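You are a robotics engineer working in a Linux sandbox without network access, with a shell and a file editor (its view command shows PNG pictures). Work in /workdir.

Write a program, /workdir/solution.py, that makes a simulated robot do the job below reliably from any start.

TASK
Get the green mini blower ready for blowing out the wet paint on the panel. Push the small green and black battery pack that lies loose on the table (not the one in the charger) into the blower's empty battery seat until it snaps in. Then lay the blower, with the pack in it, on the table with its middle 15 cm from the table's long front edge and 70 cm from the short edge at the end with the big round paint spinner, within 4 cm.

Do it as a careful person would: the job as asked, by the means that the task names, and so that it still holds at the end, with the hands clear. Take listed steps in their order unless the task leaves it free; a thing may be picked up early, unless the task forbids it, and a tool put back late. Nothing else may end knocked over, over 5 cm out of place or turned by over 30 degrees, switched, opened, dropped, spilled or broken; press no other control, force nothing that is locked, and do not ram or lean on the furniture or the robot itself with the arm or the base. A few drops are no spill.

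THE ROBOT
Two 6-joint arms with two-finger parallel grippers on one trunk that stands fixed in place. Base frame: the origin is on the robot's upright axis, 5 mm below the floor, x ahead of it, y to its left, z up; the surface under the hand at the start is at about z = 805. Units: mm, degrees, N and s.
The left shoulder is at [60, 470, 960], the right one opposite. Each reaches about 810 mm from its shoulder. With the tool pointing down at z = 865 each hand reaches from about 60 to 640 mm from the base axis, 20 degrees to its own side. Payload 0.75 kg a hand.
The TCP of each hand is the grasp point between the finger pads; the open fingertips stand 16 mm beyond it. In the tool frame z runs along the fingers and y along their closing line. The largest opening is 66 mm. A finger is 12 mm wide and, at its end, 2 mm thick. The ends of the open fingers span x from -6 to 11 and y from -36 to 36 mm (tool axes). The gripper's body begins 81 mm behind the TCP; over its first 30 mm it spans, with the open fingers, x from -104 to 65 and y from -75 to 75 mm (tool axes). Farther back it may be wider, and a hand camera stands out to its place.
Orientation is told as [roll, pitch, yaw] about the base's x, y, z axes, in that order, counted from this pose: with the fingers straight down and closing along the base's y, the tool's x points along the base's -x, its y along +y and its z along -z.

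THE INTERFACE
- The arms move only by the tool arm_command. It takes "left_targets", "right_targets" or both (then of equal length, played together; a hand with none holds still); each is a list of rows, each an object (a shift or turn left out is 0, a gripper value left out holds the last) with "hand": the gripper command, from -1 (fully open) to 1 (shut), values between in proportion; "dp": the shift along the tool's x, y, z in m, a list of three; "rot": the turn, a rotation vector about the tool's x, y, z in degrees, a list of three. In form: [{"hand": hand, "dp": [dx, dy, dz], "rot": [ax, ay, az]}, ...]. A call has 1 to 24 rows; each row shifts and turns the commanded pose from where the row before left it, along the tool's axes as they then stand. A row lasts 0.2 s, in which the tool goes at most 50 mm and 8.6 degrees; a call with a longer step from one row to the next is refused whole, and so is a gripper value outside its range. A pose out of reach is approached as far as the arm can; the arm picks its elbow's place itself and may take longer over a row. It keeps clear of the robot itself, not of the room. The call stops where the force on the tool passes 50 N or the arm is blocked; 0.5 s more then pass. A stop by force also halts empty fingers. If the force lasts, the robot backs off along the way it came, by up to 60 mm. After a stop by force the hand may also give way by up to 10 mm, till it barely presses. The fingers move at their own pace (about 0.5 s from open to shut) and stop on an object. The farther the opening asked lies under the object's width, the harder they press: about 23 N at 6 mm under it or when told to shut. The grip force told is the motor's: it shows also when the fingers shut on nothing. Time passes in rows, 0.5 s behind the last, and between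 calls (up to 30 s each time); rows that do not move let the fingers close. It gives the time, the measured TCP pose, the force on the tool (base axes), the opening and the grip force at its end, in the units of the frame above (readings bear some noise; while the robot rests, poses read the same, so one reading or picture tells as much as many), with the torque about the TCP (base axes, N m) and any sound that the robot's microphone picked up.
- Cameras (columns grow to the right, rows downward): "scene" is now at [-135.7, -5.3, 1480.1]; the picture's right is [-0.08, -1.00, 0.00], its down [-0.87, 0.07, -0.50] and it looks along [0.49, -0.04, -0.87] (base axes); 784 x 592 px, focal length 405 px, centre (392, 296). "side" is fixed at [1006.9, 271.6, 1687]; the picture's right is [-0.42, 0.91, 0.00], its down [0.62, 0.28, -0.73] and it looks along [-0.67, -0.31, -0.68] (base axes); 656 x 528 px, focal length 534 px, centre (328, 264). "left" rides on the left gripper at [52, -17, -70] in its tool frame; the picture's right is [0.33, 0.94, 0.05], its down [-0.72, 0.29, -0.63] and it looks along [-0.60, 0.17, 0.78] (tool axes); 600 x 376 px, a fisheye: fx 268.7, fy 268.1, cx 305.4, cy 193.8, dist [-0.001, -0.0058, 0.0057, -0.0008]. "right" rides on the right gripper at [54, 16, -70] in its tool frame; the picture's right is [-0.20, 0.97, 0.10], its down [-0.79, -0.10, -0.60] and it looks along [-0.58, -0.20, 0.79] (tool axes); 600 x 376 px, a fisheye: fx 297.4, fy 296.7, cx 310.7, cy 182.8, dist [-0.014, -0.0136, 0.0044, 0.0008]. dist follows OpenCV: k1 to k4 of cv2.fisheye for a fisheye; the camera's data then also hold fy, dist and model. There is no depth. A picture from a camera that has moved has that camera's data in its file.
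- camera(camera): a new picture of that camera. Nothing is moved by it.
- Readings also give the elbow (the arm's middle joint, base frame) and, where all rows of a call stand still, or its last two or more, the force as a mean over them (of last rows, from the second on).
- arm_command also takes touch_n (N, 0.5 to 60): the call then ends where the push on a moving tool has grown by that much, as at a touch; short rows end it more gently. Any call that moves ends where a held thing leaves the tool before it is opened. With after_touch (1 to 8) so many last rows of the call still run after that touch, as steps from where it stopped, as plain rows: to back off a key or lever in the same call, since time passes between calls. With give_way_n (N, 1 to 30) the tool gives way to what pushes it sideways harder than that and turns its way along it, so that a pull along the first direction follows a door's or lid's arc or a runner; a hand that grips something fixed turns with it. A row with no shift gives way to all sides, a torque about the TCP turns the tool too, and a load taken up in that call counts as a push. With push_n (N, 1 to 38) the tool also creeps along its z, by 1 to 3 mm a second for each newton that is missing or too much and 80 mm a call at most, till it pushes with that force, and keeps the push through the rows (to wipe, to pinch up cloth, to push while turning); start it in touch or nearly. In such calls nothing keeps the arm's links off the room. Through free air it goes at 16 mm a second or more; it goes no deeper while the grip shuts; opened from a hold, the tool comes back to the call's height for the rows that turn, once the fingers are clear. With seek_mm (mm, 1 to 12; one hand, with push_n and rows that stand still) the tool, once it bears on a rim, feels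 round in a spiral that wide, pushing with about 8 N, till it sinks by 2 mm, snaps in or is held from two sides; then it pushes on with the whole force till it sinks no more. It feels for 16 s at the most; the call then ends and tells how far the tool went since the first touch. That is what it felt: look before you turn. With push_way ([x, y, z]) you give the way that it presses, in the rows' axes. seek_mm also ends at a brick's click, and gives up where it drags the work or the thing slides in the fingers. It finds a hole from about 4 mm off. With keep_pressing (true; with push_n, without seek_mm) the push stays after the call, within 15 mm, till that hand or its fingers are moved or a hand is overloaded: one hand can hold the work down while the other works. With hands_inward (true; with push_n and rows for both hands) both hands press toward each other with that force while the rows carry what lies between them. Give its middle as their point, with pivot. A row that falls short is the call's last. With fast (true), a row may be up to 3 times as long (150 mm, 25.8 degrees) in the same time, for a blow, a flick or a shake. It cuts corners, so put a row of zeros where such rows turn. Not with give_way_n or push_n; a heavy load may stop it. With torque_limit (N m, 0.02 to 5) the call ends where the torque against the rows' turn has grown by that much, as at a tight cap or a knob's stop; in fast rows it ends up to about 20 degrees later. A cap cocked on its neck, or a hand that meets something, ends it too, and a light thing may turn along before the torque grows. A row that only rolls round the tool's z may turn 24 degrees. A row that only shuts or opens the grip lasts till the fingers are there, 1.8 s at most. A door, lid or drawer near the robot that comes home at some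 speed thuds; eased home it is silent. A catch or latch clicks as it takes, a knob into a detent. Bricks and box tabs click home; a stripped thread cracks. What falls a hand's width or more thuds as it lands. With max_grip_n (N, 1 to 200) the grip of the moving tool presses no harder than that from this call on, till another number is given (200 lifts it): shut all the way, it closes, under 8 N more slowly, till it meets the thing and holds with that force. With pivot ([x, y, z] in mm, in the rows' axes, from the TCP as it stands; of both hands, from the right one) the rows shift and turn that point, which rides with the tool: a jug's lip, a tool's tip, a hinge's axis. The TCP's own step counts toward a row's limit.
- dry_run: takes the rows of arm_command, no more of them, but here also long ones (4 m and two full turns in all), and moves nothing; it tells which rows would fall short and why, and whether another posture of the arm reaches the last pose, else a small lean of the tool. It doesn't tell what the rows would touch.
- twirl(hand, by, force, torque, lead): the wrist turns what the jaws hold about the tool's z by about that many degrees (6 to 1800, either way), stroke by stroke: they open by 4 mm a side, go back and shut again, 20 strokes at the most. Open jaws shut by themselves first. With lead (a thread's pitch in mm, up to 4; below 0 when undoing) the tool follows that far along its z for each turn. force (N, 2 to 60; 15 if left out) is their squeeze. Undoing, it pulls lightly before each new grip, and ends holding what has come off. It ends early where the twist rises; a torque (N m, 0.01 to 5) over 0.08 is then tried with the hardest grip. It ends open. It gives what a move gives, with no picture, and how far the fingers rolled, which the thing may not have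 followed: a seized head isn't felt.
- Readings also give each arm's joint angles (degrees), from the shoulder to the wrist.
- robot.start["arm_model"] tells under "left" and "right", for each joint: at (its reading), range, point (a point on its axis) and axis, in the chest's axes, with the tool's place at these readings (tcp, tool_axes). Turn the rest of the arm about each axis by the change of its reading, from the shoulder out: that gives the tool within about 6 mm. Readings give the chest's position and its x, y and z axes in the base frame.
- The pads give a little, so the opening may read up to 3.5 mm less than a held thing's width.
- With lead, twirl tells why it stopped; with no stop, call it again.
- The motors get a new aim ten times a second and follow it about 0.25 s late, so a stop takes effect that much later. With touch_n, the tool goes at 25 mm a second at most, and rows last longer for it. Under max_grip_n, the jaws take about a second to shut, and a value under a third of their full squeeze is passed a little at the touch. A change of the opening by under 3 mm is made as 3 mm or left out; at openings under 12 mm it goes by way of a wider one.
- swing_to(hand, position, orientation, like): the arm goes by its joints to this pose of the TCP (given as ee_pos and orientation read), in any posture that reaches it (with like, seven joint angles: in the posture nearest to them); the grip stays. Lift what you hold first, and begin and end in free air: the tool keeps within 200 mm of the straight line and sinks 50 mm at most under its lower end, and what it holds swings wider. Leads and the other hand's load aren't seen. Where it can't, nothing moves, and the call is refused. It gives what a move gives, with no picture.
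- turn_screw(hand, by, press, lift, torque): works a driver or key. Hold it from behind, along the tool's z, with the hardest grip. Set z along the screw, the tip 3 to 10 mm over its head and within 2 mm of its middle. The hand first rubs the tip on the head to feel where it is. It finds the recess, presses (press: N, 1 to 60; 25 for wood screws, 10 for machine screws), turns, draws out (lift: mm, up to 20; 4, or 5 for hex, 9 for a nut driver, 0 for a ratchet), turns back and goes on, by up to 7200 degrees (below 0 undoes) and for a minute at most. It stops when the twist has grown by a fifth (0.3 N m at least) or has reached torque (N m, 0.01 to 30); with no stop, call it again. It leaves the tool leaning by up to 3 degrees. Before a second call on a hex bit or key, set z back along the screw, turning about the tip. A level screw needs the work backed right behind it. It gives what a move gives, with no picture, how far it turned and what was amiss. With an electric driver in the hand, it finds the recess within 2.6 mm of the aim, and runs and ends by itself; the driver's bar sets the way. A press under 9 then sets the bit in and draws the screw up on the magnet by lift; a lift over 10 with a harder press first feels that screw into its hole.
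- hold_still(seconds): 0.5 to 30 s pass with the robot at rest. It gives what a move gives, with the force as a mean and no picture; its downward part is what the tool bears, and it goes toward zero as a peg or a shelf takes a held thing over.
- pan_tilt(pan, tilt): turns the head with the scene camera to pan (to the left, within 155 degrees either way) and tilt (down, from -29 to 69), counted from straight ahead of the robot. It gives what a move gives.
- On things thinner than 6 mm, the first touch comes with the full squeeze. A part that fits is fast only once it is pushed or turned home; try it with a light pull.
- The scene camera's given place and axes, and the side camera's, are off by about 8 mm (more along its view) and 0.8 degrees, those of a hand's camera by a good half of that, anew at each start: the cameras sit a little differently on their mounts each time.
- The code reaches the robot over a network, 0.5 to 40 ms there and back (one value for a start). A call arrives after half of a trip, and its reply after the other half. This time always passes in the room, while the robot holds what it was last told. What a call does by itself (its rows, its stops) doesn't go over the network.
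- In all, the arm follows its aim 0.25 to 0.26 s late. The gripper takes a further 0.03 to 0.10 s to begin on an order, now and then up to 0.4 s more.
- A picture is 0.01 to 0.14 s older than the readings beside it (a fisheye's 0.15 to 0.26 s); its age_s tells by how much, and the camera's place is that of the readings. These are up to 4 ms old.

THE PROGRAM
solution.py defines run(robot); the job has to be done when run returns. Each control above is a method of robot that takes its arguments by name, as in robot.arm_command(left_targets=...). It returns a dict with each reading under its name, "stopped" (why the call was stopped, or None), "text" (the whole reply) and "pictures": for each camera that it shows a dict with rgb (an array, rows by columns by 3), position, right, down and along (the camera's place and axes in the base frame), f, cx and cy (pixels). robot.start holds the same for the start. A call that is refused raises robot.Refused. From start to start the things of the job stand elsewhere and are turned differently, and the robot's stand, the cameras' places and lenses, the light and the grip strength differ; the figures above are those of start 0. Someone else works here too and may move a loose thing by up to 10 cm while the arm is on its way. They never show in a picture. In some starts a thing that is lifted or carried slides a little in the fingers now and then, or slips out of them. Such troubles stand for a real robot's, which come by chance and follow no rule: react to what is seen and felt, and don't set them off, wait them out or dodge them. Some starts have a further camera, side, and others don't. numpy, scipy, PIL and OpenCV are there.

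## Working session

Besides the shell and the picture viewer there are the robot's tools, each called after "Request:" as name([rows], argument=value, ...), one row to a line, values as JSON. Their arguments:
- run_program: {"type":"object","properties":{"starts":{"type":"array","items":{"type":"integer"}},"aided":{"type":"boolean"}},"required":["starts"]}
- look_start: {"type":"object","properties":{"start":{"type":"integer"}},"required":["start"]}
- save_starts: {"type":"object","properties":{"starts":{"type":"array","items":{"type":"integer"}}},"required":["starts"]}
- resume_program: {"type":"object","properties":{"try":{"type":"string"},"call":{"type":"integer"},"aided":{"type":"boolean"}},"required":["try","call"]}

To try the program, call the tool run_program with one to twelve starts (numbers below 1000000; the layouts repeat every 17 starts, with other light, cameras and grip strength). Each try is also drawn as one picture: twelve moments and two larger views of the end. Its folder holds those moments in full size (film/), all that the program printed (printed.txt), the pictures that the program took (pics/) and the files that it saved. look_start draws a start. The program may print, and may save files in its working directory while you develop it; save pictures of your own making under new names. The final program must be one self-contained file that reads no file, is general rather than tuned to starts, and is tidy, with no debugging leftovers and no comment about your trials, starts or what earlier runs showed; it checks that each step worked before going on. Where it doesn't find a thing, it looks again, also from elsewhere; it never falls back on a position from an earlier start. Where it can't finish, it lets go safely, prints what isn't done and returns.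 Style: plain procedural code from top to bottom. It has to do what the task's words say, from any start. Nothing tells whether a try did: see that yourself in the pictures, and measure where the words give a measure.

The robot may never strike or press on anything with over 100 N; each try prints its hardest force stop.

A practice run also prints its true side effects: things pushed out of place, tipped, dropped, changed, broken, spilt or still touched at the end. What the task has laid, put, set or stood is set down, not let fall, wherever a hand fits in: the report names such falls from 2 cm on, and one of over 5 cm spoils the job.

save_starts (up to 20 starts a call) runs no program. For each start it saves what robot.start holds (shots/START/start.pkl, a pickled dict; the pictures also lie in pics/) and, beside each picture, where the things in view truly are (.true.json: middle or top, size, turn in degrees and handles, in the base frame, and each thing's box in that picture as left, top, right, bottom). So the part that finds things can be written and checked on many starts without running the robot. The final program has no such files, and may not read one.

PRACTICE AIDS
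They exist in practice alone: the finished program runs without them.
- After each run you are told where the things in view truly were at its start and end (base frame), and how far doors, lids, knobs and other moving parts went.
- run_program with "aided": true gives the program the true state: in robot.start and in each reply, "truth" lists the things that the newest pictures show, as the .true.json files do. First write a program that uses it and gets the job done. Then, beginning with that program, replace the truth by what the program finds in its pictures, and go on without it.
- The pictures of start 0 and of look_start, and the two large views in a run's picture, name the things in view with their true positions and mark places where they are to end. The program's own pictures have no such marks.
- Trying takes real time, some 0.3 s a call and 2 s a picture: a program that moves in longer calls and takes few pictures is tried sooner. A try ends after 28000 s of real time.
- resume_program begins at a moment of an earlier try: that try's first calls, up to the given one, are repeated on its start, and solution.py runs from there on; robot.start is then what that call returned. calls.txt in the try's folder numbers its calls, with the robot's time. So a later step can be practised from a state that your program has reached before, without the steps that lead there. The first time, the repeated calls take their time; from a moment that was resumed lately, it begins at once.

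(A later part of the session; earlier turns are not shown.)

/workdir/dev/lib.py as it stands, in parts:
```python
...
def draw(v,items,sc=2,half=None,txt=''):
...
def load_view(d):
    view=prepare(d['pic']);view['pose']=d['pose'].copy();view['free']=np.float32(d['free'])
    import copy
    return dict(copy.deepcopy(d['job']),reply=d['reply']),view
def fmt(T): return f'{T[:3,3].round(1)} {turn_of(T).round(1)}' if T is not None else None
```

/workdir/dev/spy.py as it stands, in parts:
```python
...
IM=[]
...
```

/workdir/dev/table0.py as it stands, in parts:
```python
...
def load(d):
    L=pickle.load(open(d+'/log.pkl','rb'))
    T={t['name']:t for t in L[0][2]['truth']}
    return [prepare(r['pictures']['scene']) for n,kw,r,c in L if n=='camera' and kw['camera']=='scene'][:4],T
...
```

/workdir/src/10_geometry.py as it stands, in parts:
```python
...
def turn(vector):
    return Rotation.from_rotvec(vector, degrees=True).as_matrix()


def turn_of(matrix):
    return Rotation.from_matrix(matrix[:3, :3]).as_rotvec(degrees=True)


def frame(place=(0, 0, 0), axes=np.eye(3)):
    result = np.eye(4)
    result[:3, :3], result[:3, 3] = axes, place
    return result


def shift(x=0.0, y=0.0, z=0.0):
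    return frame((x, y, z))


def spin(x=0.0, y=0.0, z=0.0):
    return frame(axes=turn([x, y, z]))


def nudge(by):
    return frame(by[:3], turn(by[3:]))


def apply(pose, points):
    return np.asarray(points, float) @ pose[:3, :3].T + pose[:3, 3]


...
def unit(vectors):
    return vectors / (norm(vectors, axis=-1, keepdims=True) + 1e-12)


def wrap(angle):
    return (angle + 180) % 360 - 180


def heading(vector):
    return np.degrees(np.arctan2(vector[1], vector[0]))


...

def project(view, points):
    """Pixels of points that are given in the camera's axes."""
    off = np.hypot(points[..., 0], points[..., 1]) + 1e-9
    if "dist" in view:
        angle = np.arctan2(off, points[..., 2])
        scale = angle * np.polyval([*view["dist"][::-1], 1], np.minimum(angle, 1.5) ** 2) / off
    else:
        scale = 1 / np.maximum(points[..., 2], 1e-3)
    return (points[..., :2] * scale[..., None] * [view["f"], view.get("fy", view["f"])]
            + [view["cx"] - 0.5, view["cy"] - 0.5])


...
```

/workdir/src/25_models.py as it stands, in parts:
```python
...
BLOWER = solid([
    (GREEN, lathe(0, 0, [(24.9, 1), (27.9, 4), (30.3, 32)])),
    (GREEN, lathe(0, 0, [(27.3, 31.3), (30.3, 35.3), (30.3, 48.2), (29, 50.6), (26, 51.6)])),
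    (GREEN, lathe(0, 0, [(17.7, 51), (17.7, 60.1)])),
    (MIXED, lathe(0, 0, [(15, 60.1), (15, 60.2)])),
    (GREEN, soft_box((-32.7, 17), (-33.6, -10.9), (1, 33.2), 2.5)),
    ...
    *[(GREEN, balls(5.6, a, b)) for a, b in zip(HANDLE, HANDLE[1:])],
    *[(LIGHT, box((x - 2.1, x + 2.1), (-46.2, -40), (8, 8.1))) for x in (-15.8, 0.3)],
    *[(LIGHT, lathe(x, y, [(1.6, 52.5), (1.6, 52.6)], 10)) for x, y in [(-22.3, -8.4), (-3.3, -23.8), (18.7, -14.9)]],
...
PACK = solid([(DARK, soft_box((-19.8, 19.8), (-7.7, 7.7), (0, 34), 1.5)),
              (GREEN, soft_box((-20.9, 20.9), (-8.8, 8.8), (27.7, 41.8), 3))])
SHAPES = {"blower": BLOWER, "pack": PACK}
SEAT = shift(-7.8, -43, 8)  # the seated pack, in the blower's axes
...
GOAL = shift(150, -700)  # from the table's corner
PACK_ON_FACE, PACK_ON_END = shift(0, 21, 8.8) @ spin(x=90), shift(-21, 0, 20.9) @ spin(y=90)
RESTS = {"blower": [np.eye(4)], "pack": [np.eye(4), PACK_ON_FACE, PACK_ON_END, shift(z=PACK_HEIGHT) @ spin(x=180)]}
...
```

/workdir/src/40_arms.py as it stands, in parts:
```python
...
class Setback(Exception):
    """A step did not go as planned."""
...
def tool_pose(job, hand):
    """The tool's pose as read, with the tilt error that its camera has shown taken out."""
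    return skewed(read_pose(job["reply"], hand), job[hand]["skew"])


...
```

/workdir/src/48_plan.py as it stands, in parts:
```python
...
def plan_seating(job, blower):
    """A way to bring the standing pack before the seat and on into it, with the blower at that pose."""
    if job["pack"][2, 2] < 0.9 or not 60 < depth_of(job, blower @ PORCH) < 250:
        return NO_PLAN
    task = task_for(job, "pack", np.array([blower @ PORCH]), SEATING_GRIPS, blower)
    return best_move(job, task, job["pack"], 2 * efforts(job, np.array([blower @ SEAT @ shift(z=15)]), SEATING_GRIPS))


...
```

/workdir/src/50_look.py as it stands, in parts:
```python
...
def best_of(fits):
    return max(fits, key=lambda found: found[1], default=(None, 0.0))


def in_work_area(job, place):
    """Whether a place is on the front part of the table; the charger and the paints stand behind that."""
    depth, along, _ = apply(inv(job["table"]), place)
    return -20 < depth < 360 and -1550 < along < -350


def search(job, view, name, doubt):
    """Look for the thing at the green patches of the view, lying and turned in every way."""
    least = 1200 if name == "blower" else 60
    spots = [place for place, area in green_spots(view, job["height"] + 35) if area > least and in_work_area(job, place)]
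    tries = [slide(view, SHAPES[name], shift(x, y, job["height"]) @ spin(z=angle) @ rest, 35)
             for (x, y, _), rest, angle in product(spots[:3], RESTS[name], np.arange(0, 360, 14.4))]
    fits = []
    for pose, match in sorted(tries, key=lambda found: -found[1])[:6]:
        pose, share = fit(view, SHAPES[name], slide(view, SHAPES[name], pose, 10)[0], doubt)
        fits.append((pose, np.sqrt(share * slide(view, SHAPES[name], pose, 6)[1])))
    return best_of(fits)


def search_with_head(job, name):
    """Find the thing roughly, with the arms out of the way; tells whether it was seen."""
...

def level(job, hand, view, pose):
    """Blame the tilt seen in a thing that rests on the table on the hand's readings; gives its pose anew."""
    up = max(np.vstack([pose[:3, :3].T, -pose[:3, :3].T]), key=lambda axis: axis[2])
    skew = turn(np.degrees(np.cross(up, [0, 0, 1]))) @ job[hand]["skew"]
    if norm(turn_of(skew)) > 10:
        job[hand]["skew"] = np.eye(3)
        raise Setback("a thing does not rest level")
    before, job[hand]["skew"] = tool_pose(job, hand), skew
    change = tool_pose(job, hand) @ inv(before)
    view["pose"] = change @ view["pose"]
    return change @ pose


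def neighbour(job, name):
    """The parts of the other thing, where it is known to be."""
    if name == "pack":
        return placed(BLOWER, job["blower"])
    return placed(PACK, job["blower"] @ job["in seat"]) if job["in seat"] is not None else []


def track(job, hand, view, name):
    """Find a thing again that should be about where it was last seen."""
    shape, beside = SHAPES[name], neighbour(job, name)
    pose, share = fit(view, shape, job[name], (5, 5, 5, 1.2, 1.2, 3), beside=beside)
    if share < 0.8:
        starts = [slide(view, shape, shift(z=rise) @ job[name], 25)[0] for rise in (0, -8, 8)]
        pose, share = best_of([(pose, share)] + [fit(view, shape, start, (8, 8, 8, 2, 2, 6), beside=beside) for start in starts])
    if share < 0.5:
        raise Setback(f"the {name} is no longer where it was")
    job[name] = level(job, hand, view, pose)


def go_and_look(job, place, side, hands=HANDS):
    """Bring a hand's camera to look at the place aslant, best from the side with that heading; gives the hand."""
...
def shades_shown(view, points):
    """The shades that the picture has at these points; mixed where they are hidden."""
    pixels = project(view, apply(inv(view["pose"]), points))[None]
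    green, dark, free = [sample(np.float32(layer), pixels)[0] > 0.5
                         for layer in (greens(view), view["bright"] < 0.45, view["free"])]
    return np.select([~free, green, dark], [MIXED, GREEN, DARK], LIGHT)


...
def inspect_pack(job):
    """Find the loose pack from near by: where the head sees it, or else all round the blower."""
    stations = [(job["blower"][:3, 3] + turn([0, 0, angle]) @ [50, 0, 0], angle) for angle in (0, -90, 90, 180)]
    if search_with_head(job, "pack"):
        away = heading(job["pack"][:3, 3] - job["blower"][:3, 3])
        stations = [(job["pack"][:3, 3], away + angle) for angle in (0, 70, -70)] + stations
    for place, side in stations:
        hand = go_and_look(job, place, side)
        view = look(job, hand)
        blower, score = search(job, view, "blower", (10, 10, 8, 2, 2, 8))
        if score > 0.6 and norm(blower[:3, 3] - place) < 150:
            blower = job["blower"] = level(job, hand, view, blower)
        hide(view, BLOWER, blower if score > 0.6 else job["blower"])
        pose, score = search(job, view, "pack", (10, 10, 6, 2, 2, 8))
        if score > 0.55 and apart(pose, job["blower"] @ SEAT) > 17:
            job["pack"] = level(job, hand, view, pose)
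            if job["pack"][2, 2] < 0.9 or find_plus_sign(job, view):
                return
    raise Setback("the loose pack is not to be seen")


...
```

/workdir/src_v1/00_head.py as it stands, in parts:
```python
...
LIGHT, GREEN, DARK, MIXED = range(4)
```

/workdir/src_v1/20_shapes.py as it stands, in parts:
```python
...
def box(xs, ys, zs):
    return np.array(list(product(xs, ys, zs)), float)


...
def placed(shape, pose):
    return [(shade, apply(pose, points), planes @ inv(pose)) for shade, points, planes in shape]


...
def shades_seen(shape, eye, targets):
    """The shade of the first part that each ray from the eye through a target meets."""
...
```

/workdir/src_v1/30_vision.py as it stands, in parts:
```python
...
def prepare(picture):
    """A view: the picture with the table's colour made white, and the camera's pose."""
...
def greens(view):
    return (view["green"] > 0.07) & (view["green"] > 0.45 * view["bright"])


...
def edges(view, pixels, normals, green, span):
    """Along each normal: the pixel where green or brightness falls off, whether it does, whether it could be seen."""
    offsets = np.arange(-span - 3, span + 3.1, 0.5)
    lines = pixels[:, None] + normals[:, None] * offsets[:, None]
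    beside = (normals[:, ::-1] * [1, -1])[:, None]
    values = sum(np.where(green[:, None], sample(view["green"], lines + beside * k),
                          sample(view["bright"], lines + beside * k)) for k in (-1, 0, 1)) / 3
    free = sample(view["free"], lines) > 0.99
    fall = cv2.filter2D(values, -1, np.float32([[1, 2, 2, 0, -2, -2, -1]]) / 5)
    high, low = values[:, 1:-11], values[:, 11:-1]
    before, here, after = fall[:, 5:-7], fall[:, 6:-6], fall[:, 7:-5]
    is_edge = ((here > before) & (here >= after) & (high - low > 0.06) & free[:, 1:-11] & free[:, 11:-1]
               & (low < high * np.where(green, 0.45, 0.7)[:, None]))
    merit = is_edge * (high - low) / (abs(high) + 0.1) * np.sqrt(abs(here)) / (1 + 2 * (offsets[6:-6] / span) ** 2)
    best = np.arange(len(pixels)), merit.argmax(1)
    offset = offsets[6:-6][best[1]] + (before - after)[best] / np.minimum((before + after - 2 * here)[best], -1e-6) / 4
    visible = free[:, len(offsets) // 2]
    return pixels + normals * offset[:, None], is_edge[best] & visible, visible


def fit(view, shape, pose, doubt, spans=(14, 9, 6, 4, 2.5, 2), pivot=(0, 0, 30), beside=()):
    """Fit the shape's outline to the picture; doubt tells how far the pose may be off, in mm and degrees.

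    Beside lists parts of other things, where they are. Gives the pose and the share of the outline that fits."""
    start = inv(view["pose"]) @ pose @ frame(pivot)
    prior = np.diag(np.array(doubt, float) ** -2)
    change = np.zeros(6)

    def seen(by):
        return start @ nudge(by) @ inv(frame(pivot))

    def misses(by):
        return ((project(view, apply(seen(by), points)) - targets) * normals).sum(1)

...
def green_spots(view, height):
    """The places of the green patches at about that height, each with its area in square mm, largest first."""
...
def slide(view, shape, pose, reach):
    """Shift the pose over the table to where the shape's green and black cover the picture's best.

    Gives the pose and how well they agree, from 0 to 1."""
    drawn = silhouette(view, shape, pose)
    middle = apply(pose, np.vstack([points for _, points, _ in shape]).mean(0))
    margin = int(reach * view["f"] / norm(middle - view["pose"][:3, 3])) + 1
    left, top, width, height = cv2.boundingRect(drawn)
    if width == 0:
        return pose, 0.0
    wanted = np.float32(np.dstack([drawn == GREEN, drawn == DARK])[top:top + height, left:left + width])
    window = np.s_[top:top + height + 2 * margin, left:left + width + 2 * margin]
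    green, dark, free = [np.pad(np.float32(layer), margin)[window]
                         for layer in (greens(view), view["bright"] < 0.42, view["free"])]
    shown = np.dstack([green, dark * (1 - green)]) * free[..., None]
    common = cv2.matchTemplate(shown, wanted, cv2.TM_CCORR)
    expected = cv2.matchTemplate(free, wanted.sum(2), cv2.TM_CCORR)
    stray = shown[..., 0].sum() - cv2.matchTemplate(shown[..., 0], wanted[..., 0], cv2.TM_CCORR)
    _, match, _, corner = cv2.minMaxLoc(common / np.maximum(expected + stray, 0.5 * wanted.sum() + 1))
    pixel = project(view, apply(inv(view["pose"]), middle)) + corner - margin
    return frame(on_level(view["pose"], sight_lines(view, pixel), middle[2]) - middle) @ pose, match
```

View /workdir/m1.png

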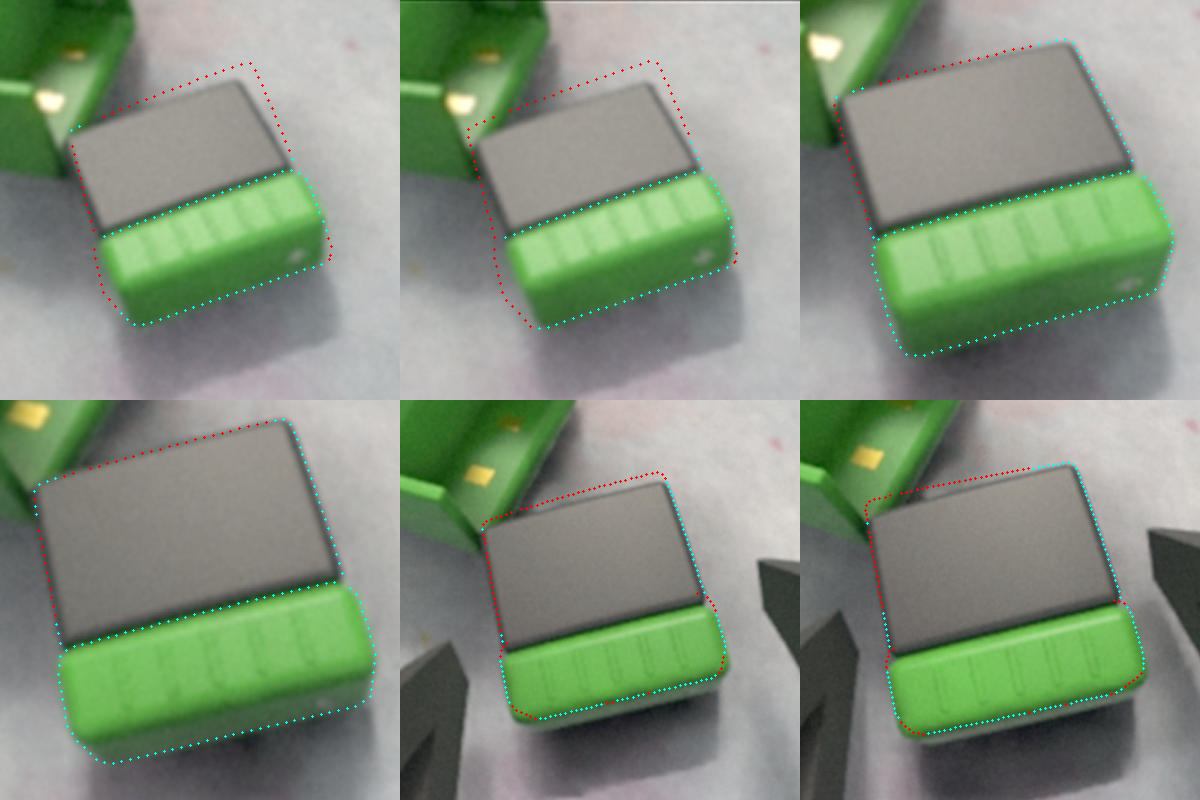

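```bash
cd /workdir && export OMP_NUM_THREADS=1 OPENBLAS_NUM_THREADS=1 && rm -rf src_v2 && cp -r src src_v2 && python3 - <<'EOF'
import re
def sub(f,a,b):
    s=open(f).read();assert s.count(a)==1,(f,a,s.count(a));open(f,'w').write(s.replace(a,b))
open('/workdir/dev/ed.py','w').write('''def sub(f,a,b):
    import glob
    f=glob.glob('/workdir/src/'+f+'*')[0]
    s=open(f).read();assert s.count(a)==1,(f,a,s.count(a));open(f,'w').write(s.replace(a,b))
def func(f,name,new):
    import glob,re
    f=glob.glob('/workdir/src/'+f+'*')[0];s=open(f).read()
    m=re.search(r'^def '+name+r'\\(.*?(?=^\\S|\\Z)',s.replace('\\ndef '+name+'(','\\nXef '+name+'(').replace('Xef '+name+'(','def '+name+'('),re.S|re.M)
    a=s.index('def '+name+'(');n=re.search(r'\\n\\n\\n(?=\\S|\\Z)|\\Z',s[a:]);b=a+n.end()
    open(f,'w').write(s[:a]+(new.strip('\\n')+('\\n\\n\\n' if n.group() else '\\n') if new else '')+s[b:])
''')
exec(open('/workdir/dev/ed.py').read())
sub('30','high, low = values[:, 1:-11], values[:, 11:-1]','high, low = values[:, 1:-11], np.minimum(values[:, 11:-1], values[:, 8:-4])')
sub('30','np.where(green, 0.45, 0.7)','np.where(green, 0.45, 0.8)')
sub('30','view["bright"] < 0.42, view["free"])]','np.clip((0.9 - view["bright"]) / 0.5, 0, 1), view["free"])]')
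func('50','track','''
def track(job, hand, view, name):
    """Find a thing again that should be about where it was last seen."""
    shape, beside = SHAPES[name], neighbour(job, name)
    pose, share = fit(view, shape, job[name], (5, 5, 5, 1.2, 1.2, 3), beside=beside)
    for (x, y, rise), enough in zip(box((0, -9, 9), (0, -9, 9), (0, -8, 8)), np.linspace(0.8, 0.6, 27)):
        if share < enough:
            start = shift(x, y) @ slide(view, shape, shift(z=rise) @ job[name], 25)[0]
            pose, share = best_of([(pose, share), fit(view, shape, start, (8, 8, 8, 2, 2, 6), beside=beside)])
    if share < 0.5:
        raise Setback(f"the {name} is no longer where it was")
    job[name] = level(job, hand, view, pose)
''')
sub('25','PACK_ON_FACE, PACK_ON_END = shift(0, 21, 8.8) @ spin(x=90), shift(-21, 0, 20.9) @ spin(y=90)','PACK_ON_FACE, PACK_ON_END = shift(0, 21, 7.7) @ spin(x=88), shift(-21, 0, 19.8) @ spin(y=88)')
EOF
cat > dev/t6.py <<'EOF'
exec(open('/workdir/dev/lib.py').read())
O={};exec(''.join(open(f).read() for f in sorted(glob.glob('/workdir/src_v2/*.py'))),O)
N=globals()
for G in(O,N):
    def wrapfit(G=G,f=G['fit']):
        def g(*a,**k):
            r=f(*a,**k);G['SH']=max(G['SH'],r[1]);return r
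        G['fit']=g
    wrapfit()
def tp(d):
    return [(np.int32(t['centre']),int(t['yaw']),t['tilt']) for t in d['truth'] if t['name']=={'pack':'battery pack','blower':'mini blower'}[d['name']]]
for f in sys.argv[2:]:
    for d in pickle.load(open(f'/workdir/data/v_016_start{f}.pkl','rb')):
        if d['kind']!=sys.argv[1]: continue
        R=[]
        for G in(O,N):
            job,view=load_view(d);G['SH']=0
            if d['kind']=='track':
                try: G['track'](job,d['hand'],view,d['name']);R.append((job[d['name']],G['SH'],turn_of(job[d['hand']]['skew'])[:2].round(1)))
                except G['Setback']: R.append((None,G['SH'],''))
            else: R.append((*G['search'](job,view,d['name'],d['doubt']),''))
        (a,s,k),(b,t,m)=R
        if a is None and b is None: continue
        if a is None or b is None or norm((a-b)[:3,3])>1.2 or abs(s-t)>.08 or (d['name']=='pack' and f=='19'):
            print(f,d['call'],d['name'],'hand' if 'dist' in view else 'head','%.2f -> %.2f'%(s,t),fmt(b),m,'moved %.1f'%norm((a-b)[:3,3]) if a is not None and b is not None else '')
EOF
python3 dev/t6.py track 19 22 25 14 18 > /tmp/o1 & python3 dev/t6.py search 19 22 25 14 18 > /tmp/o2; wait; cat /tmp/o1 /tmp/o2 | sed -E 's/  */ /g'
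```

```text
19 802 pack hand 0.73 -> 0.81 [366.4 -30.6 813.9] [89.8 -7.3 -7.3] [7.9 3. ] moved 1.5
19 804 pack hand 0.80 -> 0.87 [369.6 -32.2 811.8] [89.8 -7. -7. ] [7.7 2.6] moved 0.3
19 806 pack hand 0.79 -> 0.84 [369.3 -32.3 811.3] [89.8 -7. -7. ] [7.6 2.6] moved 0.9
19 808 pack hand 0.75 -> 0.86 [369.1 -32.7 811.5] [89.8 -7. -7. ] [7.5 2.3] moved 1.2
19 811 pack hand 0.53 -> 0.75 [370. -34.2 810.2] [89.8 -6.7 -6.7] [5.9 2.3] moved 4.0
19 813 pack hand 0.51 -> 0.59 [372.3 -31.4 808.5] [89.8 -7.1 -7.1] [ 8.9 -2.4] moved 0.1
19 815 pack hand 0.71 -> 0.85 [370.8 -35.3 808.1] [89.8 -6.4 -6.4] [ 4.1 -0.9] moved 0.1
19 817 pack hand 0.54 -> 0.61 [369. -33.4 803.6] [89.8 -6.1 -6.1] [ 4. -1.2] moved 5.4
19 885 pack hand 0.55 -> 0.66 None 
19 887 pack hand 0.77 -> 0.83 [363.2 -32.6 810.4] [89.8 -6.4 -6.5] [6.8 0.7] moved 1.1
19 889 pack hand 0.78 -> 0.90 [368.9 -33.2 810.7] [89.8 -6.6 -6.6] [7. 0.9] moved 0.5
19 891 pack hand 0.80 -> 0.91 [369.3 -33.1 811.3] [89.8 -6.9 -6.9] [7.3 1.8] moved 0.6
19 894 pack hand 0.67 -> 0.82 [369.9 -34.7 809.6] [89.8 -6.7 -6.7] [5.4 1.8] moved 0.3
19 896 pack hand 0.74 -> 0.85 [368.5 -34.9 809. ] [89.8 -6.7 -6.7] [5.8 2.5] moved 0.1
19 898 pack hand 0.58 -> 0.64 [370.4 -33.8 808.3] [89.8 -6.7 -6.7] [ 5.2 -6.2] moved 0.1
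22 85 pack hand 0.87 -> 0.99 [ 401.5 -178.3 802.7] [ 0. 0. -56.8] [2. 2.] moved 0.0
25 135 pack hand 0.90 -> 1.00 [ 368.1 -253.5 795.7] [ 0. 0. -99.9] [-2.5 -1.8] moved 0.0
14 81 pack hand 0.85 -> 1.00 [ 427.3 -281.6 790.7] [ -0. 0. -52.2] [3. 1.9] moved 0.4
14 196 blower hand 0.27 -> 0.98 [ 404.3 -155.4 784.8] [-0. 0. 24.1] [3.3 2.7] 
14 209 blower hand 0.29 -> 0.98 [ 404.5 -155.4 784.6] [-0. 0. 24.1] [3.3 2.5] 
18 138 pack hand 0.86 -> 0.95 [ 506.7 -227.6 806.1] [ 0. 0. -83.4] [-0.3 -3.3] moved 0.0
19 793 pack head 0.90 -> 0.91 [377.3 -34.3 822.7] [ 74.8 64. -79.6] moved 7.4
19 795 pack hand 0.74 -> 0.66 [ 370.8 -101.9 809. ] [ 12.6 122.5 127.3] moved 47.0
19 797 pack hand 0.75 -> 0.71 [ 370.6 -101.6 809.2] [ 12.5 122.2 126.9] moved 46.4
19 799 pack hand 0.77 -> 0.93 [380.7 -29.8 812.4] [86. -9.8 -7.2] moved 0.3
19 834 pack head 0.90 -> 0.87 [379.1 -34.5 821.2] [ 75.5 62.5 -78.3] moved 8.1
19 836 pack hand 0.75 -> 0.84 [382.1 -35.3 811.4] [ 85.3 -11.7 -5.9] moved 48.2
19 838 pack hand 0.75 -> 0.71 [ 370.7 -101.6 808.9] [ 11.7 122.2 126.9] moved 47.2
19 840 pack hand 0.50 -> 0.93 [380.3 -29.8 812.3] [86. -9.4 -6.9] moved 44.1
19 844 pack hand 0.61 -> 0.71 [ 370.8 -100.3 808.4] [ 11.1 121.2 125.5] moved 44.5
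19 847 pack hand 0.67 -> 0.69 [369.3 -50.5 806.3] [ 87.5 -16.3 -27.9] moved 11.8
19 867 pack head 0.90 -> 0.87 [387.6 -35.5 808.4] [ 87.6 -10.7 -11.8] moved 22.4
19 869 pack hand 0.75 -> 0.61 [374.4 -64. 836.5] [ 16.9 177.6 -0.3] moved 59.9
19 871 pack hand 0.76 -> 0.70 [ 370.8 -101.8 808.3] [ 12.8 122.5 127.4] moved 47.0
19 873 pack hand 0.48 -> 0.93 [380.3 -29.7 813. ] [86.2 -9.2 -7.6] moved 43.4
19 877 pack hand 0.62 -> 0.71 [ 370.8 -100.5 808.3] [ 12.3 121.7 126.2] moved 44.9
19 881 pack hand 0.65 -> 0.68 [369.4 -50.4 806.6] [ 87.7 -16.4 -27.8] moved 9.6
19 928 pack head 0.83 -> 0.87 [390.7 -30.9 805.3] [ 87.5 -10.8 -11.7] moved 13.9
19 930 pack hand 0.69 -> 0.88 [384.3 -31.2 810.7] [ 86. -12.4 -14. ] moved 47.7
19 932 pack hand 0.68 -> 0.72 [361.9 -96.6 811.1] [ 13.3 112.4 113.8] moved 48.9
19 934 pack hand 0.50 -> 0.92 [382.9 -27.3 813.2] [ 86.4 -12.2 -14.4] moved 47.0
19 938 pack hand 0.75 -> 0.81 [374. -61.6 775.6] [ 1.1 -0.4 -16.7] moved 0.5
19 941 pack hand 0.65 -> 0.80 [369.2 -42.7 807.9] [ 86.2 -19.6 -23.9] moved 1.3
```

```bash
cd /workdir && export OMP_NUM_THREADS=1 OPENBLAS_NUM_THREADS=1 && python3 - <<'EOF'
exec(open('/workdir/dev/ed.py').read())
sub('25','shift(0, 21, 7.7) @ spin(x=88), shift(-21, 0, 19.8) @ spin(y=88)','shift(0, 21, 7.7) @ spin(x=88), shift(-21, 0, 19.8) @ spin(y=88)')
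sub('30','''    start = inv(view["pose"]) @ pose @ frame(pivot)
''','''    centre = frame(apply(pose, pivot))
''')
sub('30','''        return start @ nudge(by) @ inv(frame(pivot))
''','''        return inv(view["pose"]) @ centre @ nudge(by) @ inv(centre) @ pose
''')
func('50','search','''
def search(job, view, name, doubt):
    """Look for the thing at the green patches of the view, lying and turned in every way; gives its pose and a score."""
    least, shape = 1200 if name == "blower" else 60, SHAPES[name]
    places = [at for at, area in green_spots(view, job["height"] + 35) if area > least and in_work_area(job, at)]
    tries = [best_of([slide(view, shape, shift(x, y, job["height"]) @ spin(z=angle) @ rest, 35) for angle in angles])
             for (x, y, _), rest, angles in product(places[:3], RESTS[name], np.arange(0, 360, 14.4).reshape(5, 5))]
    fits = []
    for start, _ in sorted(tries, key=lambda found: -found[1])[:3 * len(RESTS[name])]:
        pose, share = fit(view, shape, slide(view, shape, start, 10)[0], doubt)
        afloat = np.hypot(1, (pose[2, 3] - start[2, 3]) / 40)
        fits.append((pose, share ** 0.7 * slide(view, shape, pose, 6)[1] ** 0.3 / afloat))
    return best_of(fits)
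''')
func('50','level','''
def level(job, hand, view, pose):
    """Blame the tilt seen in a thing that stands on the table on the hand's readings; gives its pose anew."""
    if not upright(pose):
        return pose
    skew = turn(np.degrees(np.cross(pose[:3, 2], [0, 0, 1]))) @ job[hand]["skew"]
    if norm(turn_of(skew)) > 10:
        job[hand]["skew"] = np.eye(3)
        raise Setback("a thing does not rest level")
    before, job[hand]["skew"] = tool_pose(job, hand), skew
    change = tool_pose(job, hand) @ inv(before)
    view["pose"] = change @ view["pose"]
    return change @ pose
''')
func('50','track','''
def track(job, hand, view, name):
    """Find a thing again that should be about where it was last seen."""
    shape, beside, tilt = SHAPES[name], neighbour(job, name), 1.2 if upright(job[name]) else 0.05
    pose, share = fit(view, shape, job[name], (5, 5, 5, tilt, tilt, 3), beside=beside)
    for (x, y, rise), enough in zip(box((0, -9, 9), (0, -9, 9), (0, -8, 8)), np.linspace(0.8, 0.6, 27)):
        if share < enough:
            start = shift(x, y) @ slide(view, shape, shift(z=rise) @ job[name], 25)[0]
            pose, share = best_of([(pose, share), fit(view, shape, start, (8, 8, 8, tilt, tilt, 6), beside=beside)])
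    if share < 0.5:
        raise Setback(f"the {name} is no longer where it was")
    job[name] = level(job, hand, view, pose)
''')
sub('10','''def project(view, points):''','''def upright(pose):
    return pose[2, 2] > 0.9


def project(view, points):''')
sub('50','if job["pack"][2, 2] < 0.9 or find_plus_sign','if not upright(job["pack"]) or find_plus_sign')
sub('48','if job["pack"][2, 2] < 0.9 or not 60','if not upright(job["pack"]) or not 60')
EOF
sed -i "s/or abs(s-t)>.08 or/or abs(s-t)>.08 or t<.78 or/" dev/t6.py
python3 dev/t6.py track 19 22 25 14 18 > /tmp/o1 & python3 dev/t6.py search 19 22 25 14 18 > /tmp/o2; wait; cat /tmp/o1 /tmp/o2 | sed -E 's/  */ /g'
```

```text
19 771 blower hand 0.78 -> 0.78 [337.8 14.2 801.4] [ 0. -0. 18.] [2. 4.1] moved 0.0
19 773 blower hand 0.77 -> 0.77 [337.4 14.1 801.2] [-0. -0. 18.1] [2. 4.1] moved 0.0
19 775 blower hand 0.76 -> 0.76 [337.4 14.6 801.4] [ 0. -0. 18.2] [1.9 4.1] moved 0.0
19 802 pack hand 0.73 -> 0.80 [364.3 -33.3 811.1] [89.8 -7.1 -7.1] [5.3 4.9] moved 5.2
19 804 pack hand 0.80 -> 0.85 [369.5 -31.9 812.1] [89.8 -7. -7. ] [8.4 2.7] moved 0.4
19 806 pack hand 0.79 -> 0.84 [369.2 -32.1 811.5] [89.8 -7.1 -7.1] [8.1 2.8] moved 1.1
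19 808 pack hand 0.75 -> 0.84 [369.1 -32.6 811.7] [89.8 -7. -7. ] [7.8 2.2] moved 1.2
19 811 pack hand 0.53 -> 0.68 [370.1 -33.5 811.7] [89.8 -7. -7. ] [8.6 2.3] moved 4.1
19 813 pack hand 0.51 -> 0.59 [372.3 -31.5 808.1] [89.8 -7. -7.1] [ 8.3 -2.4] moved 0.4
19 815 pack hand 0.71 -> 0.79 [371.2 -34.3 808.7] [89.8 -6.5 -6.5] [ 8.3 -2.7] moved 1.1
19 817 pack hand 0.54 -> 0.67 [368.1 -35.7 807.5] [89.8 -6.2 -6.2] [ 4.4 -0.6] moved 2.1
19 851 pack hand 0.52 -> 0.67 [360.1 -35.8 805.5] [89.9 -5.5 -5.5] [2. 3.7] 
19 885 pack hand 0.55 -> 0.65 [360.5 -36.7 804.6] [89.9 -5.9 -5.9] [1.7 3.6] moved 12.0
19 887 pack hand 0.77 -> 0.56 [358.7 -34.6 802.3] [89.9 -5.3 -5.2] [1.8 7.9] moved 9.2
19 889 pack hand 0.78 -> 0.89 [369.2 -33.4 810.5] [89.8 -6.3 -6.3] [6.5 0.1] moved 0.6
19 891 pack hand 0.80 -> 0.92 [369.7 -33.1 811.4] [89.8 -6.6 -6.6] [7.4 0.9] moved 0.8
19 894 pack hand 0.67 -> 0.73 [370. -33.9 810.8] [89.8 -7. -7. ] [8. 2.1] moved 1.3
19 896 pack hand 0.74 -> 0.83 [368.5 -34.8 809.2] [89.8 -6.8 -6.8] [6.3 2.8] moved 0.3
19 898 pack hand 0.58 -> 0.59 [370. -33.4 804.9] [89.8 -6.8 -6.8] [5.9 2.4] moved 3.5
19 944 pack hand 0.63 -> 0.83 [377.8 -27.9 811.3] [ 89.3 -13.1 -13.1] [0.9 4.4] 
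22 85 pack hand 0.87 -> 0.99 [ 401.5 -178.3 802.7] [ 0. 0. -56.8] [2. 2.] moved 0.0
25 135 pack hand 0.90 -> 1.00 [ 368.1 -253.5 795.7] [ 0. 0. -99.9] [-2.5 -1.8] moved 0.0
14 81 pack hand 0.85 -> 1.00 [ 427.3 -281.7 790.7] [ -0. 0. -52.2] [3. 1.9] moved 0.4
14 196 blower hand 0.27 -> 0.98 [ 404.3 -155.5 784.8] [-0. 0. 24.1] [3.2 2.7] 
14 209 blower hand 0.29 -> 0.99 [ 404.5 -155.5 784.5] [-0. 0. 24.1] [3.2 2.5] 
18 138 pack hand 0.86 -> 0.95 [ 506.7 -227.6 806.1] [ 0. 0. -83.4] [-0.3 -3.3] moved 0.0
19 760 blower hand 0.77 -> 0.78 [336.9 15.6 799.9] [-0.1 0.7 18.1] moved 0.0
19 793 pack head 0.90 -> 0.90 [384.4 -36.3 808.8] [87.9 -4.5 -4.7] moved 21.1
19 795 pack hand 0.74 -> 0.88 [381.6 -35.3 810.8] [86.2 -8. -7.9] moved 48.1
19 797 pack hand 0.75 -> 0.88 [381.5 -35.2 811.4] [86.3 -8.2 -8.1] moved 48.1
19 799 pack hand 0.77 -> 0.93 [380.3 -29.9 812.9] [86.7 -7.8 -8.2] moved 0.4
19 834 pack head 0.90 -> 0.86 [380.2 -35.3 819.9] [ 76. 62.1 -78.7] moved 9.6
19 836 pack hand 0.75 -> 0.86 [381.3 -35.2 811.8] [86.2 -7.7 -7.5] moved 48.5
19 838 pack hand 0.75 -> 0.89 [381. -35.2 811.2] [86.2 -7.2 -7.5] moved 48.2
19 840 pack hand 0.50 -> 0.93 [379.9 -29.8 812.9] [86.7 -7.4 -7.8] moved 43.6
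19 844 pack hand 0.61 -> 0.88 [381.1 -33.7 811.1] [86.5 -7.4 -7.7] moved 48.2
19 847 pack hand 0.67 -> 0.81 [366.1 -44.2 809.6] [ 87.1 -14.3 -15.7] moved 4.1
19 867 pack head 0.90 -> 0.90 [385.1 -36.7 807.5] [87.9 -4.7 -4.8] moved 21.5
19 869 pack hand 0.75 -> 0.87 [382. -35.1 811.3] [86.2 -8.4 -7.8] moved 48.1
19 871 pack hand 0.76 -> 0.88 [381.6 -35.5 811.1] [86.4 -8.3 -7.8] moved 48.4
19 873 pack hand 0.48 -> 0.92 [380. -29.7 813.3] [86.8 -7.7 -8.1] moved 43.2
19 877 pack hand 0.62 -> 0.88 [381.2 -34.1 811. ] [86.4 -7.3 -8.2] moved 48.1
19 881 pack hand 0.65 -> 0.80 [366.1 -44.3 809.4] [ 86.9 -14.1 -15.8] moved 2.6
19 928 pack head 0.83 -> 0.85 [390.6 -31.6 805.8] [ 87.4 -12.4 -12.8] moved 13.4
19 930 pack hand 0.69 -> 0.88 [384.5 -30.7 809.8] [ 86. -13.8 -13.7] moved 47.4
19 932 pack hand 0.68 -> 0.88 [384.1 -31.2 809.6] [ 85.8 -13.2 -13.9] moved 47.3
19 934 pack hand 0.50 -> 0.90 [383.1 -27.2 812.9] [ 86.1 -13.1 -14. ] moved 46.9
19 938 pack hand 0.75 -> 0.88 [383.8 -30.1 810.6] [ 85.9 -13.5 -14.4] moved 48.2
19 941 pack hand 0.65 -> 0.83 [368.5 -40.6 809.1] [ 86.4 -19.4 -21.1] moved 1.9
22 27 pack head 0.90 -> 0.95 [ 400.4 -182. 802.3] [ 0. 0. 126.2] moved 1.8
22 181 blower head 0.74 -> 0.75 [353. 191. 798.2] [ 0. 0. 63.9] moved 0.0
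14 29 blower hand 0.51 -> 0.48 [413.9 -1.9 790.5] [ 2.1 -2.2 -71. ] moved 0.4
14 29 pack hand 0.87 -> 0.97 [ 427.7 -291.3 787.7] [ -3. 1.8 127.5] moved 0.2
```

```bash
cd /workdir && export OMP_NUM_THREADS=1 OPENBLAS_NUM_THREADS=1; cat > dev/t5.py <<'EOF'
exec(open('/workdir/dev/lib.py').read())
ST=[*[SEAT@spin(x=l) for l in range(-8,25,4)],SEAT@shift(z=10),SEAT @ shift(0, -3, 10.5) @ spin(x=-14),*[SEAT@shift(0,y,11)@spin(x=102) for y in(1,-6)]]
def rel(T):
    T={t['name']:t for t in T};b,p=T.get('mini blower'),T.get('battery pack')
    if not(b and p): return np.array([999,0,0]),0
    B=frame(b['centre'])@spin(z=b['yaw'])@shift(-30.5,4,-30.5)
    return (apply(inv(B@SEAT),p['centre'])-[0,0,21]).round(),p['tilt']
rows=[]
for f in sorted(glob.glob('data/0*.pkl')):
    for d in pickle.load(open(f,'rb')):
        view=prepare(d['pic']);view['pose']=d['pose'];view['free']=np.float32(d['free']);B=d['blower']
        eye=apply(inv(B),view['pose'][:3,3])
        points=apply(SEAT,np.random.default_rng(0).uniform((-25,-45,0),(25,18,55),(5000,3)))
        shown=shades_shown(view,apply(B,points));empty=shades_seen(BLOWER,eye,points);F=[]
        for (i,st),a in product(enumerate(ST),(-2,0,2)):
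            drawn=shades_seen(BLOWER+placed(PACK,shift(a)@st),eye,points);k=(drawn!=empty)&(shown!=MIXED)&(empty!=MIXED)
            g=int((shown==drawn)[k].sum())-int((shown==empty)[k].sum());F.append((g,round(g/(k.sum()+60),2),i))
        m,t=rel(d['truth']);e=eye-apply(SEAT,(0,0,30))
        rows.append((norm(m)<35,t,d['run'][2:],d['call'],m,'view %d %d'%(np.degrees(np.arccos(unit(e)[2])),wrap(heading(e)+90)),*max(F)))
E=sorted([r for r in rows if not r[0]],key=lambda r:-r[7]);print(len(E))
for r in E[:9]: print(*r)
print([(r[7],r[8]) for r in rows if r[0] and r[1]>50])
S=sorted([r for r in rows if r[0] and r[1]<50],key=lambda r:r[7]);print(len(S))
for r in S[:3]+S[10:16]: print(*r)
print(set((r[1],r[-1]*4-8) for r in S))
EOF
python3 dev/t5.py | sed 's/np.float64//g'
```

```text
59
False 0 6_start22 22 [120. 178.  -8.] view 32 8 58 0.49 8
False 0 6_start26 100 [ -5. -74.  -8.] view 32 9 53 0.46 8
False 0 6_start21 64 [   3. -101.   -8.] view 27 0 51 0.45 7
False 0 6_start19 72 [ -86. -188.   -8.] view 31 5 51 0.43 8
False 0 6_start19 80 [ -86. -188.   -8.] view 33 5 51 0.42 8
False 0 6_start18 61 [ 180. -119.   -8.] view 32 9 45 0.38 8
False 0 6_start14 79 [-29. -81.  -8.] view 25 0 40 0.35 7
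False 0 6_start18 22 [ 188. -163.   -8.] view 21 -13 54 0.34 6
False 0 6_start18 162 [ 39. -72.  -8.] view 24 -16 41 0.34 6
[((0.94), 11), ((0.92), 12), ((0.93), 12), ((0.93), 12), ((0.92), 12), ((0.93), 12), ((0.91), 12), ((0.89), 12), ((0.9), 12), ((0.79), 12), ((0.8), 12), ((0.83), 12), ((0.73), 12)]
60
True 0 6_start22 183 [-1.  0. -0.] view 24 -59 83 0.27 3
True 1 6_start30 346 [-0. -2. -0.] view 33 75 91 0.36 3
True 11 2_start14 214 [-1. -3.  0.] view 47 -60 211 0.37 4
True 11 2_start14 390 [-1. -3.  0.] view 18 -4 63 0.51 5
True 11 2_start14 409 [-1. -3.  0.] view 18 -6 63 0.51 5
True 11 2_start14 272 [-1. -3.  0.] view 18 -5 64 0.52 5
True 11 2_start14 289 [-1. -3.  0.] view 18 -6 64 0.52 5
True 1 6_start24 183 [-1.  1.  0.] view 27 6 410 0.61 2
True 0 6_start24 250 [0. 0. 0.] view 26 6 409 0.61 2
{(0, 4), (0, 0), (2, 0), (1, 4), (11, 12), (1, 0), (11, 8)}
```

```bash
cd /workdir && export OMP_NUM_THREADS=1 OPENBLAS_NUM_THREADS=1; python3 - <<'EOF'
exec(open('/workdir/dev/ed.py').read())
sub('25','*[(LIGHT, box((x - 2.1','*[(MIXED, box((x - 2.1')
s=open('dev/t5.py').read()
s=s.replace("k=(drawn!=empty)&","k=((drawn==GREEN)!=(empty==GREEN))&").replace("g=int((shown==drawn)[k].sum())-int((shown==empty)[k].sum())","g=2*int(((shown==GREEN)==(drawn==GREEN))[k].sum())-int(k.sum())")
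s=s.replace("        m,t=rel(","""        if (d['run'][4:],d['call']) in[('start22',183),('start30',346),('start14',214),('start24',183)]:
            IM.append(draw(view,[(PACK,B@SEAT)],4,40));v2=dict(view,rgb=np.dstack([greens(view)]*3).astype(np.float32));IM2.append(draw(v2,[(PACK,B@SEAT),(BLOWER,B)],4,40))
        m,t=rel(""").replace("rows=[]","rows=[];IM=[];IM2=[]")+"\nsheet(IM+IM2,4)\n"
open('dev/t5.py','w').write(s)
EOF
python3 dev/t5.py | sed 's/np.float64//g'
```

```text
59
False 0 6_start19 72 [ -86. -188.   -8.] view 31 5 1 0.02 8
False 0 2_start14 99 [-51. -67.  -8.] view 17 0 0 0.0 5
False 0 6_start14 79 [-29. -81.  -8.] view 25 0 0 0.0 7
False 0 6_start18 61 [ 180. -119.   -8.] view 32 9 0 0.0 8
False 0 6_start21 64 [   3. -101.   -8.] view 27 0 0 0.0 7
False 0 6_start22 22 [120. 178.  -8.] view 32 8 0 0.0 8
False 0 6_start22 71 [-53. -81.  -8.] view 27 1 0 0.0 7
False 0 6_start23 22 [-203.  167.   -8.] view 5 60 0 0.0 9
False 0 6_start24 70 [-53. -82.  -8.] view 27 6 0 0.0 7
[((0.93), 11), ((0.93), 12), ((0.93), 12), ((0.9), 12), ((0.88), 12), ((0.89), 12), ((0.91), 12), ((0.84), 12), ((0.85), 12), ((0.61), 12), ((0.58), 12), ((0.69), 12), ((0.48), 12)]
60
True 11 2_start14 164 [-1. -4.  0.] view 19 -14 0 0.0 5
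True 11 2_start14 257 [-1. -3.  0.] view 17 -9 0 0.0 5
True 11 2_start14 272 [-1. -3.  0.] view 18 -5 0 0.0 5
True 11 2_start14 409 [-1. -3.  0.] view 18 -6 0 0.0 5
True 1 6_start30 346 [-0. -2. -0.] view 33 75 61 0.3 3
True 11 2_start14 214 [-1. -3.  0.] view 47 -60 256 0.47 4
True 0 6_start22 183 [-1.  0. -0.] view 24 -59 182 0.5 2
True 0 6_start24 250 [0. 0. 0.] view 26 6 396 0.65 2
True 1 6_start18 223 [ 1. -0.  2.] view 24 -15 338 0.67 2
{(0, 4), (0, 0), (2, 0), (1, 4), (11, 12), (1, 0), (11, 8)}
```

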